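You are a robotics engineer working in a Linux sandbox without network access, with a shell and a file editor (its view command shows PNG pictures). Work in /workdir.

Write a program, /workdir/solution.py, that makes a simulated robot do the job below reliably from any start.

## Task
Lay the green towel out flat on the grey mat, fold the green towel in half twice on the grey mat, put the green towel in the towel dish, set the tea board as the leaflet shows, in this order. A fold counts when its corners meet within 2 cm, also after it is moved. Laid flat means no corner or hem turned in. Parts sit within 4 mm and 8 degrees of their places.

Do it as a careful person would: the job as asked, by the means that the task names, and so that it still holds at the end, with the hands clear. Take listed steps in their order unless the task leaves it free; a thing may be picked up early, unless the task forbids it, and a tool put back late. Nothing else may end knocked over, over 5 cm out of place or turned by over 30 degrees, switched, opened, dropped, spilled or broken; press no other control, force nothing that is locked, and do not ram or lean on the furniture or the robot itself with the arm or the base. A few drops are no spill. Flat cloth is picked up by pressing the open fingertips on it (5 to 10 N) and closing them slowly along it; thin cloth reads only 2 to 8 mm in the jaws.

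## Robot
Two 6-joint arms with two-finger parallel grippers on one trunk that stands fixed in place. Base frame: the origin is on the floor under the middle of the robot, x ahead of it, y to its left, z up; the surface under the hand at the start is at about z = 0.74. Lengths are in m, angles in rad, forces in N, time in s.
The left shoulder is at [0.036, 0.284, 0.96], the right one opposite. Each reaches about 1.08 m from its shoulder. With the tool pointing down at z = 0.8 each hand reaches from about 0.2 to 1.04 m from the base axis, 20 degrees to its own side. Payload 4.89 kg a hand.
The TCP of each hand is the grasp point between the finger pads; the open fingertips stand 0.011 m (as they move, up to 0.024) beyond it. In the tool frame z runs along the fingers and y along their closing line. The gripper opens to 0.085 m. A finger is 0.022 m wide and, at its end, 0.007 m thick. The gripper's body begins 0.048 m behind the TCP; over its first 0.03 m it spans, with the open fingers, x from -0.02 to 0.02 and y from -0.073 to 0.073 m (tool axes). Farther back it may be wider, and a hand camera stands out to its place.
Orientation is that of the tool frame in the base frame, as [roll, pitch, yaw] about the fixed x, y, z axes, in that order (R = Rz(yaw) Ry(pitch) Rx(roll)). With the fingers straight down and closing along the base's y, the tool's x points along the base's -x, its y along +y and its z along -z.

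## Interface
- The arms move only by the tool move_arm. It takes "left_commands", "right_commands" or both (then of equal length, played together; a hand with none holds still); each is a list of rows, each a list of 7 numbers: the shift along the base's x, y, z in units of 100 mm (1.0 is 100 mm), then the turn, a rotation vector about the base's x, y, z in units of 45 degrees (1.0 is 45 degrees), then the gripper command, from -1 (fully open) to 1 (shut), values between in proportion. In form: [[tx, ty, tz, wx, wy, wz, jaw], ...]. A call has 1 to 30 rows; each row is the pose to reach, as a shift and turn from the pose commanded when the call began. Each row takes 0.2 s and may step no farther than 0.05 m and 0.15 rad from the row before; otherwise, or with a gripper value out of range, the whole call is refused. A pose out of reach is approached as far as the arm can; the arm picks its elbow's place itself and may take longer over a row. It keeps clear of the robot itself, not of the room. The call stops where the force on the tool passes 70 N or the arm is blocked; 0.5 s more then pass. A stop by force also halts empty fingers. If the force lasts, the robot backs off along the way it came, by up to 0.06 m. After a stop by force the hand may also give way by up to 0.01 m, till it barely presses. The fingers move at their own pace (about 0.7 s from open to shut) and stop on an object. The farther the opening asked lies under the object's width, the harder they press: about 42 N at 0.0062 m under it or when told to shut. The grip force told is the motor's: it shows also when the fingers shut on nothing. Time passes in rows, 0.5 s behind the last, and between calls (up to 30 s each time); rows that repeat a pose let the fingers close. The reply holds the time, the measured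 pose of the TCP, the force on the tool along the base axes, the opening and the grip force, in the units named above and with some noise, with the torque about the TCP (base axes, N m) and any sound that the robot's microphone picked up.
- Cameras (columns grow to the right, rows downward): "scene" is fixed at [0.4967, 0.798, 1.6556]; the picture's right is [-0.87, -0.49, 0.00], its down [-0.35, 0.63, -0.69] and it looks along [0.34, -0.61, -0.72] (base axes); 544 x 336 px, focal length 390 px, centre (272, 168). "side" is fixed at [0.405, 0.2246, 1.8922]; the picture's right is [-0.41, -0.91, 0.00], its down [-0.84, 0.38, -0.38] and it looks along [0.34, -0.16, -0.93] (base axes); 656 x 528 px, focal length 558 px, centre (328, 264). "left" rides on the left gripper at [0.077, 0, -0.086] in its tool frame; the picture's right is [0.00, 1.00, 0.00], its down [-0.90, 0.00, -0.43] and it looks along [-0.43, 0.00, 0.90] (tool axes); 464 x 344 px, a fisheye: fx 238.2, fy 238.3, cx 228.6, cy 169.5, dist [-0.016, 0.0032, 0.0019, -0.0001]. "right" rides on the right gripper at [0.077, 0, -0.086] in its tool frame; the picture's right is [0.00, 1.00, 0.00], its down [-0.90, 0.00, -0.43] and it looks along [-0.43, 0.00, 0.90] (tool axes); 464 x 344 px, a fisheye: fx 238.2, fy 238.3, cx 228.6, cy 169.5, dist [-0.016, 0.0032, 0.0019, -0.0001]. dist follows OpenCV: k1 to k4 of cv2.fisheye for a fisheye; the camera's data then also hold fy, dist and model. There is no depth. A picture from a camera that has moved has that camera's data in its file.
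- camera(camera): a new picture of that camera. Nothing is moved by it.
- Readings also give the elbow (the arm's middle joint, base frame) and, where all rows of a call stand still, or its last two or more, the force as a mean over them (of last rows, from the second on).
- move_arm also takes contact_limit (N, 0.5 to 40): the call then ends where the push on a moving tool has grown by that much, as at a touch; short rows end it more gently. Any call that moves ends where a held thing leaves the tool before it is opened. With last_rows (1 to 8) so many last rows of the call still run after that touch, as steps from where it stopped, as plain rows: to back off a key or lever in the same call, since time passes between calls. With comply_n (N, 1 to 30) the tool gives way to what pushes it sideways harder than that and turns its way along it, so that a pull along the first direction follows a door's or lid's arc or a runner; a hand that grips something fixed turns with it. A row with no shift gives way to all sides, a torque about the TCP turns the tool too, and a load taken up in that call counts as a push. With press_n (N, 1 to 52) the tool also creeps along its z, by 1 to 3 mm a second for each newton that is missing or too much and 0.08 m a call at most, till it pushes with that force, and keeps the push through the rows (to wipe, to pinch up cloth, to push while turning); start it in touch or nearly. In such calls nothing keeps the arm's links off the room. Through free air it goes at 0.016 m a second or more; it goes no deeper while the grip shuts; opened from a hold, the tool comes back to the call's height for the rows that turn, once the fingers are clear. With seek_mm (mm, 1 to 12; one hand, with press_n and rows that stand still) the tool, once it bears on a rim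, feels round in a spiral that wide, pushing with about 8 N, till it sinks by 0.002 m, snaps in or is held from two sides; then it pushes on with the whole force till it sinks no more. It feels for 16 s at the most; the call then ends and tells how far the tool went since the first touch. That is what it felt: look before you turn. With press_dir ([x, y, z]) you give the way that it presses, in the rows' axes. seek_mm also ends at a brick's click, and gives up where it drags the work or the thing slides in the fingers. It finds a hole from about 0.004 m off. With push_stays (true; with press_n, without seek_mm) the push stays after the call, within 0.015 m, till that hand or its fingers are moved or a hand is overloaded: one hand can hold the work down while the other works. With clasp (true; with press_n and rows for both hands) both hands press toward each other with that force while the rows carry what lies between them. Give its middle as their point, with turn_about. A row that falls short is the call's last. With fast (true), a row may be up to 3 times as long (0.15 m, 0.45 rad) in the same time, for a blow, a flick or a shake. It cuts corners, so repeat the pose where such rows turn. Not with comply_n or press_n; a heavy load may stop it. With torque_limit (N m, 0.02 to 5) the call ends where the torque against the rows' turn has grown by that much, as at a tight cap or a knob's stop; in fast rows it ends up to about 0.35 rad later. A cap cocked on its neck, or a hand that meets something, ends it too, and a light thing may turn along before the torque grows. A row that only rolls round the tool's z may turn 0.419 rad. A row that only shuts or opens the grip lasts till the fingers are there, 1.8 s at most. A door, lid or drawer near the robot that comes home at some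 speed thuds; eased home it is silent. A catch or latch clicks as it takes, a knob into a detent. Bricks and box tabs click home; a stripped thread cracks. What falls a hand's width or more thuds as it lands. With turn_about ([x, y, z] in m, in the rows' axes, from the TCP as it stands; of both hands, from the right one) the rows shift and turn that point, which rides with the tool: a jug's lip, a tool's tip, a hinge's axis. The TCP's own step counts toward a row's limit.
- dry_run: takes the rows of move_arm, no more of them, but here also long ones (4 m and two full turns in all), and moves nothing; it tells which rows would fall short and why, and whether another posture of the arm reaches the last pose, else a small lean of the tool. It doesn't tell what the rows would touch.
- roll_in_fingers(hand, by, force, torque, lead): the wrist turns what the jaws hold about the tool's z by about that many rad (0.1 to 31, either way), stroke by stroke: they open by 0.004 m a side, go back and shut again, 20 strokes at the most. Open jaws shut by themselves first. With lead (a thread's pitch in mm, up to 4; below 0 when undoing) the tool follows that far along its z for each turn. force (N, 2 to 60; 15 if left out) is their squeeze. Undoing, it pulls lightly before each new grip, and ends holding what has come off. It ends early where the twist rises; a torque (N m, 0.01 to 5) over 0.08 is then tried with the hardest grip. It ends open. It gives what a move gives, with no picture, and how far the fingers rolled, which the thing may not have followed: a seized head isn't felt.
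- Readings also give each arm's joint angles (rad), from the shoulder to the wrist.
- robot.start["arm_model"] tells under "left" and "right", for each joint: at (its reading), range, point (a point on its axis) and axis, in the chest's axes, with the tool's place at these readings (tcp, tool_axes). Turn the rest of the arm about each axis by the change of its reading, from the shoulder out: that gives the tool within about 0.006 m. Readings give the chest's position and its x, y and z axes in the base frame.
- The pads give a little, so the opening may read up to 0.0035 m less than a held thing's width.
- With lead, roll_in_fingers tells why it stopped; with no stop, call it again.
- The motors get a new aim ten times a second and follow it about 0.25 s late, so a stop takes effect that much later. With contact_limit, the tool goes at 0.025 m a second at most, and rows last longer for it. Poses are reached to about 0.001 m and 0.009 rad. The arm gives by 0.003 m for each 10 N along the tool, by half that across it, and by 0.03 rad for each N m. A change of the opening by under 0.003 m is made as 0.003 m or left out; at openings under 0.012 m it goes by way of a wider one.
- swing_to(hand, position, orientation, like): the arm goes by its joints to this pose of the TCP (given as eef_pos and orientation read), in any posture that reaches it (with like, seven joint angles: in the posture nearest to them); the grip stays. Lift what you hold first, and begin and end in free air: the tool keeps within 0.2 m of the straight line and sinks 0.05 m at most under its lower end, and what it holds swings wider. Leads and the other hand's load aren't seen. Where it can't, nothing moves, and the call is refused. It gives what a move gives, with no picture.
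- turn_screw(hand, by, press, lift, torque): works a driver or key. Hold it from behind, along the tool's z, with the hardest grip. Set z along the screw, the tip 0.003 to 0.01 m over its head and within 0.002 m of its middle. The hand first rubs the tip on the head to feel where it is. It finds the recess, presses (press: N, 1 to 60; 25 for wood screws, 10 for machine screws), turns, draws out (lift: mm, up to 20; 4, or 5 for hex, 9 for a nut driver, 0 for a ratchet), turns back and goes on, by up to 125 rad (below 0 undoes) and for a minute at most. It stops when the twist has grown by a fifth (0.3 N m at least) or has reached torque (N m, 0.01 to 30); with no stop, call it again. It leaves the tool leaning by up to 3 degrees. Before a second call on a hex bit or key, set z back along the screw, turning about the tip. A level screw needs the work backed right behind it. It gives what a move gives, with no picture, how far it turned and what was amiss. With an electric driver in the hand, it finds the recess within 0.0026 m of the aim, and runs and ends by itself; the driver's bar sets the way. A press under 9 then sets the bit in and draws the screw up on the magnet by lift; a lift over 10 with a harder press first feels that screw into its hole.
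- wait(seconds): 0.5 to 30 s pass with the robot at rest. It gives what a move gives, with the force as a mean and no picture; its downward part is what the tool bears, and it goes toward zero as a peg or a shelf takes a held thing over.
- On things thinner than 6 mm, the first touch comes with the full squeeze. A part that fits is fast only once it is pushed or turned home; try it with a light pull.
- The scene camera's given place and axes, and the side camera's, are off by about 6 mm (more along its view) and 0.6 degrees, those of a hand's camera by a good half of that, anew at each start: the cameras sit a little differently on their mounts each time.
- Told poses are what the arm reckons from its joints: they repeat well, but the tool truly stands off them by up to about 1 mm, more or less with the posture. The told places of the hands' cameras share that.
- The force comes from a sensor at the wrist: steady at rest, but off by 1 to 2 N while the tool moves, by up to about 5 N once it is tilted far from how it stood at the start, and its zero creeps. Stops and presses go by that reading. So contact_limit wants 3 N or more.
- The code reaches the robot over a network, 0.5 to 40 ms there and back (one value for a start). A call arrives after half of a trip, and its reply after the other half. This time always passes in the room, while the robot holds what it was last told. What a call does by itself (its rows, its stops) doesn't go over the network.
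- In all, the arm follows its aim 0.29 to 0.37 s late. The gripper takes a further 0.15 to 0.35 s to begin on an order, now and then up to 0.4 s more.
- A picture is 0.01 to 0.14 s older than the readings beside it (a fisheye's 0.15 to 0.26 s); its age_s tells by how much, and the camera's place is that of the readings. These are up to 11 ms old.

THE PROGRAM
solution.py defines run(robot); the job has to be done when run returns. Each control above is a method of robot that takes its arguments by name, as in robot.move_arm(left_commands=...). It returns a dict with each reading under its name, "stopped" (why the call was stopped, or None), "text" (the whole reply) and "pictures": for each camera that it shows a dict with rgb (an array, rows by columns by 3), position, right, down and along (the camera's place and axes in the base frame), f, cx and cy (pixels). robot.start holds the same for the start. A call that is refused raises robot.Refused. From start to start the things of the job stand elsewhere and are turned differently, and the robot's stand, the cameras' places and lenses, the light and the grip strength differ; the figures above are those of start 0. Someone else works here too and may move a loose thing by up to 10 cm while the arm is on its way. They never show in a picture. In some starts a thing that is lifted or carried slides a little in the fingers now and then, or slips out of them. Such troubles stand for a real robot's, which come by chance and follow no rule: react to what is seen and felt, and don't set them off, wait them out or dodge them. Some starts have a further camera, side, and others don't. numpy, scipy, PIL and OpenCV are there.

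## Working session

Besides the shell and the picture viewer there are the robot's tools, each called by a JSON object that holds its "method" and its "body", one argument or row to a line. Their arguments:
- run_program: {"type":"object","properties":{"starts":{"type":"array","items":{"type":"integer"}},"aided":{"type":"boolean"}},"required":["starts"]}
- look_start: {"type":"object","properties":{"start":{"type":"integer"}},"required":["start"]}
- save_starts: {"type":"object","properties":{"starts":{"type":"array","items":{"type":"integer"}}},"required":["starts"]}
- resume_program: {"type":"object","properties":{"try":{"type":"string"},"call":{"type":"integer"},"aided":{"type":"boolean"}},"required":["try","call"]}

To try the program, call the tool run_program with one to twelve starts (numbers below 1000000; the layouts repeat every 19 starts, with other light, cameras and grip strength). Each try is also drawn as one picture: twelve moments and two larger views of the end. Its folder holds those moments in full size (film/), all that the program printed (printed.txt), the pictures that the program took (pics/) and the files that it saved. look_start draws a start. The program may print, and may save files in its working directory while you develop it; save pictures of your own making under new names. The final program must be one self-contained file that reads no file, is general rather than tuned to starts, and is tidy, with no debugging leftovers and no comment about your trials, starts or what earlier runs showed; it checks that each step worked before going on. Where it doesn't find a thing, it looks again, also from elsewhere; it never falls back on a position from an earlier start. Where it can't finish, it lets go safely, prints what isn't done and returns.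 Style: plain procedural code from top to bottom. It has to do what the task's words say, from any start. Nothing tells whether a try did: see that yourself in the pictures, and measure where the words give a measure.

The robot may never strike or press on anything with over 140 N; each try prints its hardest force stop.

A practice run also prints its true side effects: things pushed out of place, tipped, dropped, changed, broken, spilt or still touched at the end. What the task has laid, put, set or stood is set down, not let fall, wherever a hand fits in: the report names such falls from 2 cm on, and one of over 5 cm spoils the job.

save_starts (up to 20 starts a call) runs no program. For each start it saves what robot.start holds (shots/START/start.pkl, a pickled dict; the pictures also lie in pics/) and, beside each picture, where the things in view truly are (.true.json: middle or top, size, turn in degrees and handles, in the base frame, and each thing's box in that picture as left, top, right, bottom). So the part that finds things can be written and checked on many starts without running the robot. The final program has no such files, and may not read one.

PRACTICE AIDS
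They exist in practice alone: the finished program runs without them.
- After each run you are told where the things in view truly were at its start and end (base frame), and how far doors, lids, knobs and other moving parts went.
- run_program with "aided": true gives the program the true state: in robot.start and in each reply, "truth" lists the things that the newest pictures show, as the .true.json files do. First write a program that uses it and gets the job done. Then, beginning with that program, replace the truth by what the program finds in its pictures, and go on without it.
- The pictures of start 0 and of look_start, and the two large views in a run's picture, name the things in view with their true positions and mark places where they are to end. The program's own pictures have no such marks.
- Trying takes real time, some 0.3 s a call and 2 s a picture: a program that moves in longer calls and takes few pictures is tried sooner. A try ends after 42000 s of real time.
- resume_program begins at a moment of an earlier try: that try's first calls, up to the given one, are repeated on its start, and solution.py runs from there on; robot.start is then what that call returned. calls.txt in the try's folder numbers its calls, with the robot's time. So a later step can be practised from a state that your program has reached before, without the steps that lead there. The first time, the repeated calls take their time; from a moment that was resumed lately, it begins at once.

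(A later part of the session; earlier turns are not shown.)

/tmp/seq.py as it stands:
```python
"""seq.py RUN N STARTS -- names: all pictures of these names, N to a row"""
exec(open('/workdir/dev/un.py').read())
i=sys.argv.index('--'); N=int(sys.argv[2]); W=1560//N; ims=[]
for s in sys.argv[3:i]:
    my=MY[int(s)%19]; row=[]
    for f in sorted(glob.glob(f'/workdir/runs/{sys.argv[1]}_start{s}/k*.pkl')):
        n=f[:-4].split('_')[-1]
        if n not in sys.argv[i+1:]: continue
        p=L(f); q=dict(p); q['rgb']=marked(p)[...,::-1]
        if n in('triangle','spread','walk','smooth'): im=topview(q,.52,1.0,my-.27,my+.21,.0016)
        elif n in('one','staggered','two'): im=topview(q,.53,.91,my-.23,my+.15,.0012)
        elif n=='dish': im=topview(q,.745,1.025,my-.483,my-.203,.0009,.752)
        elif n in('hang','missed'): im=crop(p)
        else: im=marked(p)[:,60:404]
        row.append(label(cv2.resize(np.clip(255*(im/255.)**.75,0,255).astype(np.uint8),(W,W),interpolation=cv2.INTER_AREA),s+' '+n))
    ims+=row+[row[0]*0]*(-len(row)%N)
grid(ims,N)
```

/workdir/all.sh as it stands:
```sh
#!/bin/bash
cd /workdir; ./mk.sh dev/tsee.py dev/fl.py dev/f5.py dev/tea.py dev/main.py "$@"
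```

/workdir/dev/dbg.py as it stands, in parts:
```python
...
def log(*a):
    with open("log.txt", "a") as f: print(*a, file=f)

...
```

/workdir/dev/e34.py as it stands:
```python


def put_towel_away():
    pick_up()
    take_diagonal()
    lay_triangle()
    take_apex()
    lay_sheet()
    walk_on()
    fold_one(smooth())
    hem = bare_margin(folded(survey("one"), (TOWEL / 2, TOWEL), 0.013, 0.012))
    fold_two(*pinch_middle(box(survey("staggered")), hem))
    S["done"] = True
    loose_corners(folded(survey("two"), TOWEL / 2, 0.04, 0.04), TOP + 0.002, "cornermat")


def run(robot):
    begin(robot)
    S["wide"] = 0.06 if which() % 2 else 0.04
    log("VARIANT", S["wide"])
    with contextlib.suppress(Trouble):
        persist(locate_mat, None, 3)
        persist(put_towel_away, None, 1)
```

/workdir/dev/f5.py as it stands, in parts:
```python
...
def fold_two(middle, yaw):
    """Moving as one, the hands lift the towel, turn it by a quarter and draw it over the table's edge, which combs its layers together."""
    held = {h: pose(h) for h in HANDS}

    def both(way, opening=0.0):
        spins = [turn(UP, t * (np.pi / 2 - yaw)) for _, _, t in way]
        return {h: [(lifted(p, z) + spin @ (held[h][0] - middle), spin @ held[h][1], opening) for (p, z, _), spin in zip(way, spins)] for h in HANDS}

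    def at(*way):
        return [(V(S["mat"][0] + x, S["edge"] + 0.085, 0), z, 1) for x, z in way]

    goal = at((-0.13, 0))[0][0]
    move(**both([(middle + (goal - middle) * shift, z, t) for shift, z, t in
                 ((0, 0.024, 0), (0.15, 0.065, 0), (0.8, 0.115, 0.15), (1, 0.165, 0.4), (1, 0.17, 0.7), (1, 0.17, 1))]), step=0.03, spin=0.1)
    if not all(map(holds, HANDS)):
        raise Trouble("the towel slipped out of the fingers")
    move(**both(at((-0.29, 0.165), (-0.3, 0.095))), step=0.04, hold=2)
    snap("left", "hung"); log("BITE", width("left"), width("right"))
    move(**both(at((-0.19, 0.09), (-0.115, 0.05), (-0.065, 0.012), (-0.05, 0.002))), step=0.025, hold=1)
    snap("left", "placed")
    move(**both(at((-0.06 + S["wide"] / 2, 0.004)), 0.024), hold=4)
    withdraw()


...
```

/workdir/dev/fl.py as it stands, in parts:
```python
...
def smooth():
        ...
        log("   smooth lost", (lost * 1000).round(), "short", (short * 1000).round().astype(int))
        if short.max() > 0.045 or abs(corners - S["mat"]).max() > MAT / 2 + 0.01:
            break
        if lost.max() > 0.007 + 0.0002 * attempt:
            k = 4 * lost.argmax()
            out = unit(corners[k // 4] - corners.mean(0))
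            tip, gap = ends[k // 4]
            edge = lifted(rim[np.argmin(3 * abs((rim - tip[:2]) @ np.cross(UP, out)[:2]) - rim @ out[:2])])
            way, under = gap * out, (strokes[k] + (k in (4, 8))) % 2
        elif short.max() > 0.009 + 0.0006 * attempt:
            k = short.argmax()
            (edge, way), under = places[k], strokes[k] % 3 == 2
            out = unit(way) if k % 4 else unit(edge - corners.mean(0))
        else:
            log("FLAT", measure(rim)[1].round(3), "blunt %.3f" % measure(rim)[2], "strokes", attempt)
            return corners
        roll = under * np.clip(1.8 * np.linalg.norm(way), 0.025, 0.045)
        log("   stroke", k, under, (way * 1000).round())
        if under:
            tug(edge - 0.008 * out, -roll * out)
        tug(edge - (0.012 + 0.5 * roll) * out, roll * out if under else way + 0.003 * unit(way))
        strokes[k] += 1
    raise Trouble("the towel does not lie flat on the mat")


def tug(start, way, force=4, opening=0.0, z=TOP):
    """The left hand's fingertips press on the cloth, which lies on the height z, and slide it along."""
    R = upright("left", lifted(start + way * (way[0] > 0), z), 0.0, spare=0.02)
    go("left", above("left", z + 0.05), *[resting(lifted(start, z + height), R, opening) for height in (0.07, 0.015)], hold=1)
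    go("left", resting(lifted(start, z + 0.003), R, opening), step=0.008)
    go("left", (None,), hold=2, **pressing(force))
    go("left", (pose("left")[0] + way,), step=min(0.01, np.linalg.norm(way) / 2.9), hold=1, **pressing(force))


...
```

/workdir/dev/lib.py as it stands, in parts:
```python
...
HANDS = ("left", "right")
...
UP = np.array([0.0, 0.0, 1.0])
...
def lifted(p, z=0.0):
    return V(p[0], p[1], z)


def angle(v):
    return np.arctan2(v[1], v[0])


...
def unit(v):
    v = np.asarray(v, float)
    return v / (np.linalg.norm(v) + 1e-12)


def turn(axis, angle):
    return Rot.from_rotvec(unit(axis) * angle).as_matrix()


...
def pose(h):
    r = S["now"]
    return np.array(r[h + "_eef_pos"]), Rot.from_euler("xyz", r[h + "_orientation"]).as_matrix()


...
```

```bash
cd /workdir && rm -f v/a.png && python3 /tmp/seq.py 086 6 145 150 114 -- spread smooth hung placed opened one; grep -h "smooth\|FLAT\|FOLDED\|RESULT\|placed\|opened\|towel one\|towel hung" runs/086_start145/log.txt runs/086_start150/log.txt runs/086_start114/log.txt | cut -c1-200
```

```text
RESULT {'r': 0.002}
RESULT {'l': 0.0023}
   towel smooth open 0.94 own [[0.92, 0.268, 0.742], [0.929, 0.576, 0.742], [0.618, 0.565, 0.744], [0.628, 0.262, 0.744]] top 0.757 spread 0.435 k28
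   smooth lost [5. 3. 6. 4.] short [11  4  4  3  2  8 13  9  8  1  3  4 11  5  7 11]
   towel smooth open 0.94 own [[0.92, 0.268, 0.742], [0.93, 0.575, 0.742], [0.619, 0.565, 0.744], [0.628, 0.262, 0.744]] top 0.757 spread 0.435 k29
   smooth lost [4. 4. 7. 4.] short [11  4  4  3  3  8 11  6  8  2  4  4 11  5  7 10]
   towel smooth open 0.94 own [[0.924, 0.272, 0.742], [0.929, 0.576, 0.742], [0.613, 0.574, 0.743], [0.628, 0.262, 0.744]] top 0.756 spread 0.435 k30
   smooth lost [3. 1. 4. 5.] short [12  2  2  3  2  8 13  9  8  2  2  2  4  4  8 12]
   towel smooth open 0.94 own [[0.924, 0.272, 0.742], [0.929, 0.576, 0.742], [0.616, 0.572, 0.743], [0.628, 0.262, 0.744]] top 0.757 spread 0.435 k31
   smooth lost [5. 1. 5. 5.] short [11  2  3  4  2  9 11  9  9  1  3  3  7  5  7 11]
   towel smooth open 0.94 own [[0.93, 0.278, 0.742], [0.93, 0.575, 0.742], [0.616, 0.572, 0.743], [0.628, 0.262, 0.744]] top 0.756 spread 0.435 k32
   smooth lost [4. 2. 5. 5.] short [10  2  3  4  4 12 15 12 10  2  3  3  7  5  6 10]
   towel smooth open 0.94 own [[0.93, 0.277, 0.742], [0.93, 0.575, 0.742], [0.616, 0.571, 0.743], [0.628, 0.262, 0.744]] top 0.757 spread 0.435 k33
   smooth lost [3. 3. 4. 5.] short [10  3  3  4  4 10 12 12 10  1  2  3  6  5  7  9]
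FLAT [0.297 0.307] blunt 0.005 strokes 5
RESULT {'l': 0.0027, 'r': 0.002}
   towel hung open 0.11 own [[0.832, 0.275, 0.756], [0.849, 0.587, 0.773], [0.825, 0.574, 0.77], [0.828, 0.259, 0.789]] top 0.926 spread 0.329 k34
   towel placed open 0.49 own [[0.788, 0.273, 0.745], [0.771, 0.586, 0.743], [0.773, 0.572, 0.742], [0.752, 0.255, 0.742]] top 0.765 spread 0.332 k35
   towel opened open 0.52 own [[0.788, 0.273, 0.745], [0.771, 0.586, 0.743], [0.773, 0.572, 0.742], [0.752, 0.255, 0.742]] top 0.765 spread 0.332 k36
   towel one open 0.52 own [[0.788, 0.273, 0.745], [0.771, 0.586, 0.743], [0.773, 0.572, 0.742], [0.752, 0.255, 0.742]] top 0.765 spread 0.332 k37
FOLDED [0.153 0.317] blunt 0.007 [0.706 0.423 0.   ]
RESULT {'r': 0.002}
RESULT {'l': 0.0024}
   towel smooth open 0.97 own [[0.935, 0.544, 0.745], [0.618, 0.535, 0.746], [0.636, 0.222, 0.748], [0.935, 0.23, 0.742]] top 0.761 spread 0.440 k37
   smooth lost [0. 2. 1. 5.] short [10 15  7  0  5  0  0  0  1  0  0  0  4  0  0  1]
   towel smooth open 0.98 own [[0.935, 0.544, 0.745], [0.618, 0.535, 0.746], [0.627, 0.226, 0.758], [0.935, 0.23, 0.742]] top 0.759 spread 0.443 k38
   smooth lost [1. 3. 0. 5.] short [3 1 1 0 6 0 0 0 1 0 0 0 3 0 0 1]
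FLAT [0.315 0.314] blunt 0.007 strokes 1
RESULT {'l': 0.0024, 'r': 0.002}
   towel hung open 0.12 own [[0.838, 0.54, 0.77], [0.828, 0.543, 0.769], [0.835, 0.232, 0.763], [0.85, 0.26, 0.788]] top 0.925 spread 0.311 k39
   towel placed open 0.46 own [[0.776, 0.544, 0.747], [0.774, 0.543, 0.742], [0.774, 0.228, 0.747], [0.758, 0.252, 0.744]] top 0.768 spread 0.316 k40
   towel opened open 0.5 own [[0.776, 0.544, 0.747], [0.774, 0.543, 0.742], [0.774, 0.228, 0.747], [0.758, 0.252, 0.744]] top 0.767 spread 0.316 k41
   towel one open 0.5 own [[0.776, 0.544, 0.747], [0.774, 0.543, 0.742], [0.774, 0.228, 0.747], [0.758, 0.252, 0.744]] top 0.767 spread 0.316 k42
FOLDED [0.157 0.318] blunt 0.008 [0.699 0.388 0.   ]
RESULT {'l': 0.0036, 'r': 0.0032}
RESULT {'r': 0.0024}
RESULT {'l': 0.0024}
   towel smooth open 0.97 own [[0.935, 0.2, 0.742], [0.909, 0.487, 0.742], [0.618, 0.515, 0.742], [0.619, 0.215, 0.745]] top 0.756 spread 0.447 k26
   smooth lost [3. 2. 8. 5.] short [11  8  4  0  0  0  3  3 22  2  1  0  2  0  2  1]
   towel smooth open 0.97 own [[0.937, 0.205, 0.742], [0.903, 0.486, 0.743], [0.618, 0.515, 0.742], [0.619, 0.215, 0.745]] top 0.752 spread 0.445 k27
   smooth lost [ 2.  1. 13.  5.] short [10  6  3  0  1  0  0  1 23  0  0  0  2  0  2  0]
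   towel smooth open 0.99 own [[0.94, 0.212, 0.742], [0.91, 0.494, 0.742], [0.624, 0.52, 0.744], [0.622, 0.213, 0.745]] top 0.75 spread 0.441 k28
   smooth lost [ 3.  1. 16.  4.] short [ 2  0  0  0  2  0  0  0 18  0  0  1  5  0  0  0]
   towel smooth open 1.0 own [[0.943, 0.217, 0.742], [0.909, 0.499, 0.744], [0.625, 0.521, 0.744], [0.626, 0.213, 0.744]] top 0.749 spread 0.440 k29
   smooth lost [ 3.  1. 20.  4.] short [ 2  0  0  0  2  0  0  0 18  0  0  1  5  0  0  0]
   towel smooth open 0.99 own [[0.953, 0.227, 0.742], [0.91, 0.505, 0.748], [0.633, 0.529, 0.744], [0.636, 0.22, 0.744]] top 0.753 spread 0.440 k30
   smooth lost [ 2.  1. 17.  3.] short [ 1  0  0  0  3  0  0  0 25  0  0  1  5  0  0  0]
   towel smooth open 0.99 own [[0.964, 0.237, 0.742], [0.926, 0.53, 0.742], [0.641, 0.535, 0.744], [0.648, 0.228, 0.744]] top 0.754 spread 0.439 k31
   smooth lost [ 2.  1. 26.  4.] short [ 2  0  0  0  3  0  0  0 13  0  1  2  6  0  0  0]
   towel smooth open 0.99 own [[0.971, 0.247, 0.742], [0.931, 0.531, 0.744], [0.649, 0.545, 0.744], [0.656, 0.236, 0.744]] top 0.749 spread 0.439 k32
   smooth lost [ 2.  0. 24.  4.] short [ 2  0  0  0  3  1  1  0 20  0  0  0  4  0  1  0]
   towel smooth open 0.99 own [[0.98, 0.258, 0.742], [0.936, 0.534, 0.745], [0.649, 0.547, 0.744], [0.664, 0.24, 0.744]] top 0.752 spread 0.439 k33
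   smooth lost [ 3.  1. 14.  4.] short [ 2  0  0  0  3  0  1  0 20  0  0  2  5  0  0  0]
   towel smooth open 0.99 own [[0.988, 0.267, 0.742], [0.936, 0.536, 0.745], [0.655, 0.554, 0.744], [0.672, 0.246, 0.744]] top 0.751 spread 0.440 k34
   smooth lost [ 2.  1. 20.  3.] short [ 2  0  0  0  3  1  0  0 23  0  0  1  5  0  0  0]
   towel smooth open 0.98 own [[0.999, 0.279, 0.742], [0.94, 0.551, 0.747], [0.665, 0.565, 0.744], [0.683, 0.257, 0.744]] top 0.755 spread 0.440 k35
   smooth lost [ 2.  1. 16.  4.] short [ 3  0  0  0  3  0  0  0 25  0  1  1  5  0  0  0]
   towel smooth open 0.98 own [[1.009, 0.29, 0.742], [0.948, 0.555, 0.744], [0.674, 0.573, 0.744], [0.694, 0.266, 0.744]] top 0.756 spread 0.439 k36
   smooth lost [ 3.  1. 27.  3.] short [ 3  0  1  0  3  0  0  0 29  0  3  3  5  0  0  0]
```

View /workdir/v/a.png

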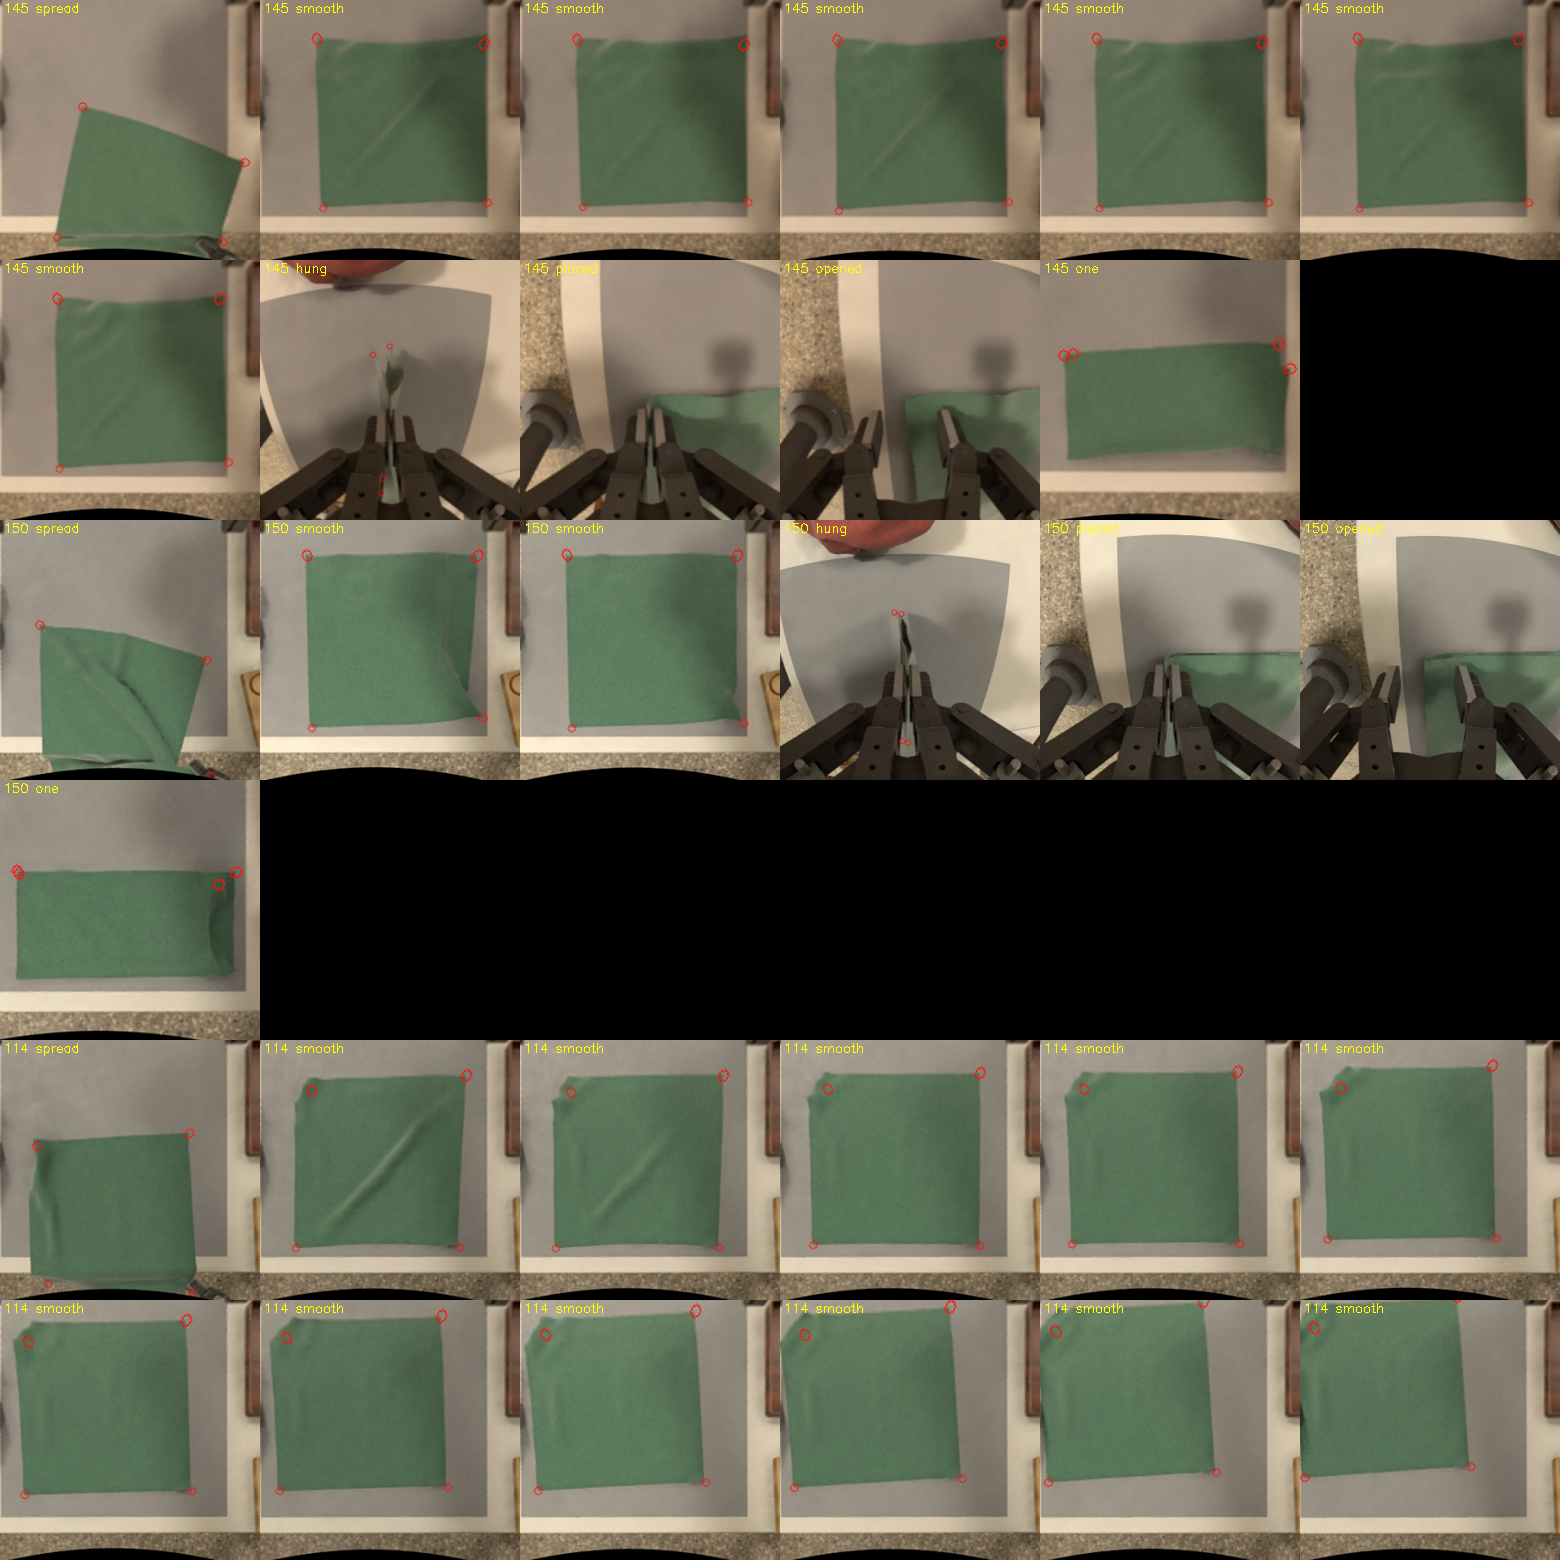

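```bash
cd /workdir && grep -h "stroke" runs/086_start114/log.txt runs/086_start145/log.txt | tr '\n' ';'; echo; grep -h "stroke\|smooth lost\|FLAT" runs/086_start{128,147,148,152,153,154}/log.txt | cut -c1-110; grep -c "walk [01]" runs/086_start*/log.txt | tr '\n' ' '
```

```text
   stroke 8 1 [6. 6. 0.];   stroke 8 0 [9. 9. 0.];   stroke 8 1 [11. 11.  0.];   stroke 8 0 [14. 14.  0.];   stroke 8 1 [12. 12.  0.];   stroke 8 0 [18. 19.  0.];   stroke 8 1 [17. 18.  0.];   stroke 8 0 [10. 10.  0.];   stroke 8 1 [13. 15.  0.];   stroke 8 0 [11. 12.  0.];   stroke 6 False [13. -0.  0.];   stroke 12 False [-6.  9.  0.];   stroke 6 False [13. -0.  0.];   stroke 6 True [11.  0.  0.];   stroke 6 False [15. -0.  0.];FLAT [0.297 0.307] blunt 0.005 strokes 5;
   smooth lost [ 1. 17.  2.  3.] short [ 5  3  2  0 11  0  2  1  3  1  0  0  3  0  0  2]
   stroke 4 1 [ 13. -11.   0.]
   smooth lost [1. 9. 2. 3.] short [3 0 0 0 0 0 2 1 2 0 0 0 3 0 0 2]
   stroke 4 0 [ 7. -6.  0.]
   smooth lost [1. 8. 0. 4.] short [4 1 0 0 0 0 2 0 3 0 0 0 3 0 0 2]
   stroke 4 1 [ 6. -5.  0.]
   smooth lost [1. 7. 2. 4.] short [4 1 0 0 0 0 1 1 3 0 0 0 3 0 0 2]
FLAT [0.313 0.314] blunt 0.005 strokes 3
   smooth lost [ 5. 18.  2.  3.] short [ 2  0  0  0 11  0  2  0  2  0  0  0  2  0  0  0]
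   stroke 4 1 [ 13. -12.   0.]
   smooth lost [5. 6. 2. 3.] short [3 0 0 0 0 0 1 0 1 0 0 0 3 0 0 0]
FLAT [0.314 0.315] blunt 0.004 strokes 1
   smooth lost [5. 6. 3. 4.] short [3 2 1 1 4 0 0 0 3 0 0 0 4 0 0 1]
FLAT [0.315 0.312] blunt 0.006 strokes 0
   smooth lost [3. 3. 4. 3.] short [3 2 0 0 9 0 0 0 0 0 1 3 8 0 0 0]
FLAT [0.314 0.311] blunt 0.009 strokes 0
   smooth lost [3. 2. 3. 2.] short [0 0 0 0 1 0 1 0 1 0 0 1 4 0 0 0]
FLAT [0.314 0.314] blunt 0.005 strokes 0
   smooth lost [3. 2. 1. 5.] short [3 2 2 0 0 0 1 0 5 1 0 0 2 0 0 1]
FLAT [0.313 0.312] blunt 0.005 strokes 0
runs/086_start114/log.txt:4 runs/086_start128/log.txt:5 runs/086_start145/log.txt:6 runs/086_start147/log.txt:6 runs/086_start148/log.txt:5 runs/086_start149/log.txt:5 runs/086_start150/log.txt:6 runs/086_start152/log.txt:6 runs/086_start153/log.txt:6 runs/086_start154/log.txt:5 
```

```bash
cd /workdir && python3 - <<'E'
s=open('dev/f5.py').read()
a=s.index('    held = {h: pose(h) for h in HANDS}'); b=s.index('    def at(*way):')
s=s[:a]+'''    held = {h: pose(h) for h in HANDS}

    def both(way, opening=0.0):
        return {h: [(lifted(place, z) + turn(UP, t * (np.pi / 2 - yaw)) @ (p - middle), turn(UP, t * (np.pi - angle(R[:, 1]))) @ R, opening)
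                    for place, z, t in way] for h, (p, R) in held.items()}

'''+s[b:]
open('dev/f5.py','w').write(s)
s=open('dev/fl.py').read()
s=s.replace("way, under = gap * out, (strokes[k] + (k in (4, 8))) % 2","way, under = max(gap, short[k]) * out, (strokes[k] + (k in (4, 8))) % 3")
a=s.index("        roll = under * np.clip"); b=s.index("        strokes[k] += 1")
s=s[:a]+'''        log("   stroke", k, under, (way * 1000).round())
        if under:
            unroll(edge, out, 1 + (np.linalg.norm(way) > 0.02))
        else:
            tug(edge - 0.012 * out, way + 0.003 * unit(way), 4 + 3 * min(2, strokes[k]))
'''+s[b:]
s=s.replace('''def tug(start''','''def unroll(edge, out, strokes):
    """Inward strokes roll out what is turned under at that edge; an outward one draws the towel straight again."""
    for k in range(strokes):
        tug(edge - (0.008 + 0.013 * k) * out, -0.028 * out)
    tug(edge - (0.015 + 0.013 * strokes) * out, 0.028 * strokes * out, 5)


def tug(start''')
s=s.replace("places[k], strokes[k] % 3 == 2","places[k], strokes[k] % 4 == 3")
open('dev/fl.py','w').write(s)
E
./all.sh dev/e34.py && for i in 0 6 7 9; do python3 dev/fake.py $i; grep -h "TROUBLE\|INFEAS" /tmp/fake/log.txt; done
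```

```text
0 ok 430 gap [0.051, 44.0, 5.0, 3.0] spare {'left': [0.019, 124.0], 'right': [0.008, 11.0]}
6 ok 431 gap [0.03, 44.0, 5.0, 3.0] spare {'left': [0.015, 116.0], 'right': [0.017, 11.0]}
7 ok 431 gap [0.066, 74.0, 0.0, 4.0] spare {'left': [0.035, 133.0], 'right': [0.001, 12.0]}
9 ok 430 gap [0.062, 44.0, 5.0, 3.0] spare {'left': [0.03, 124.0], 'right': [0.005, 23.0]}
```

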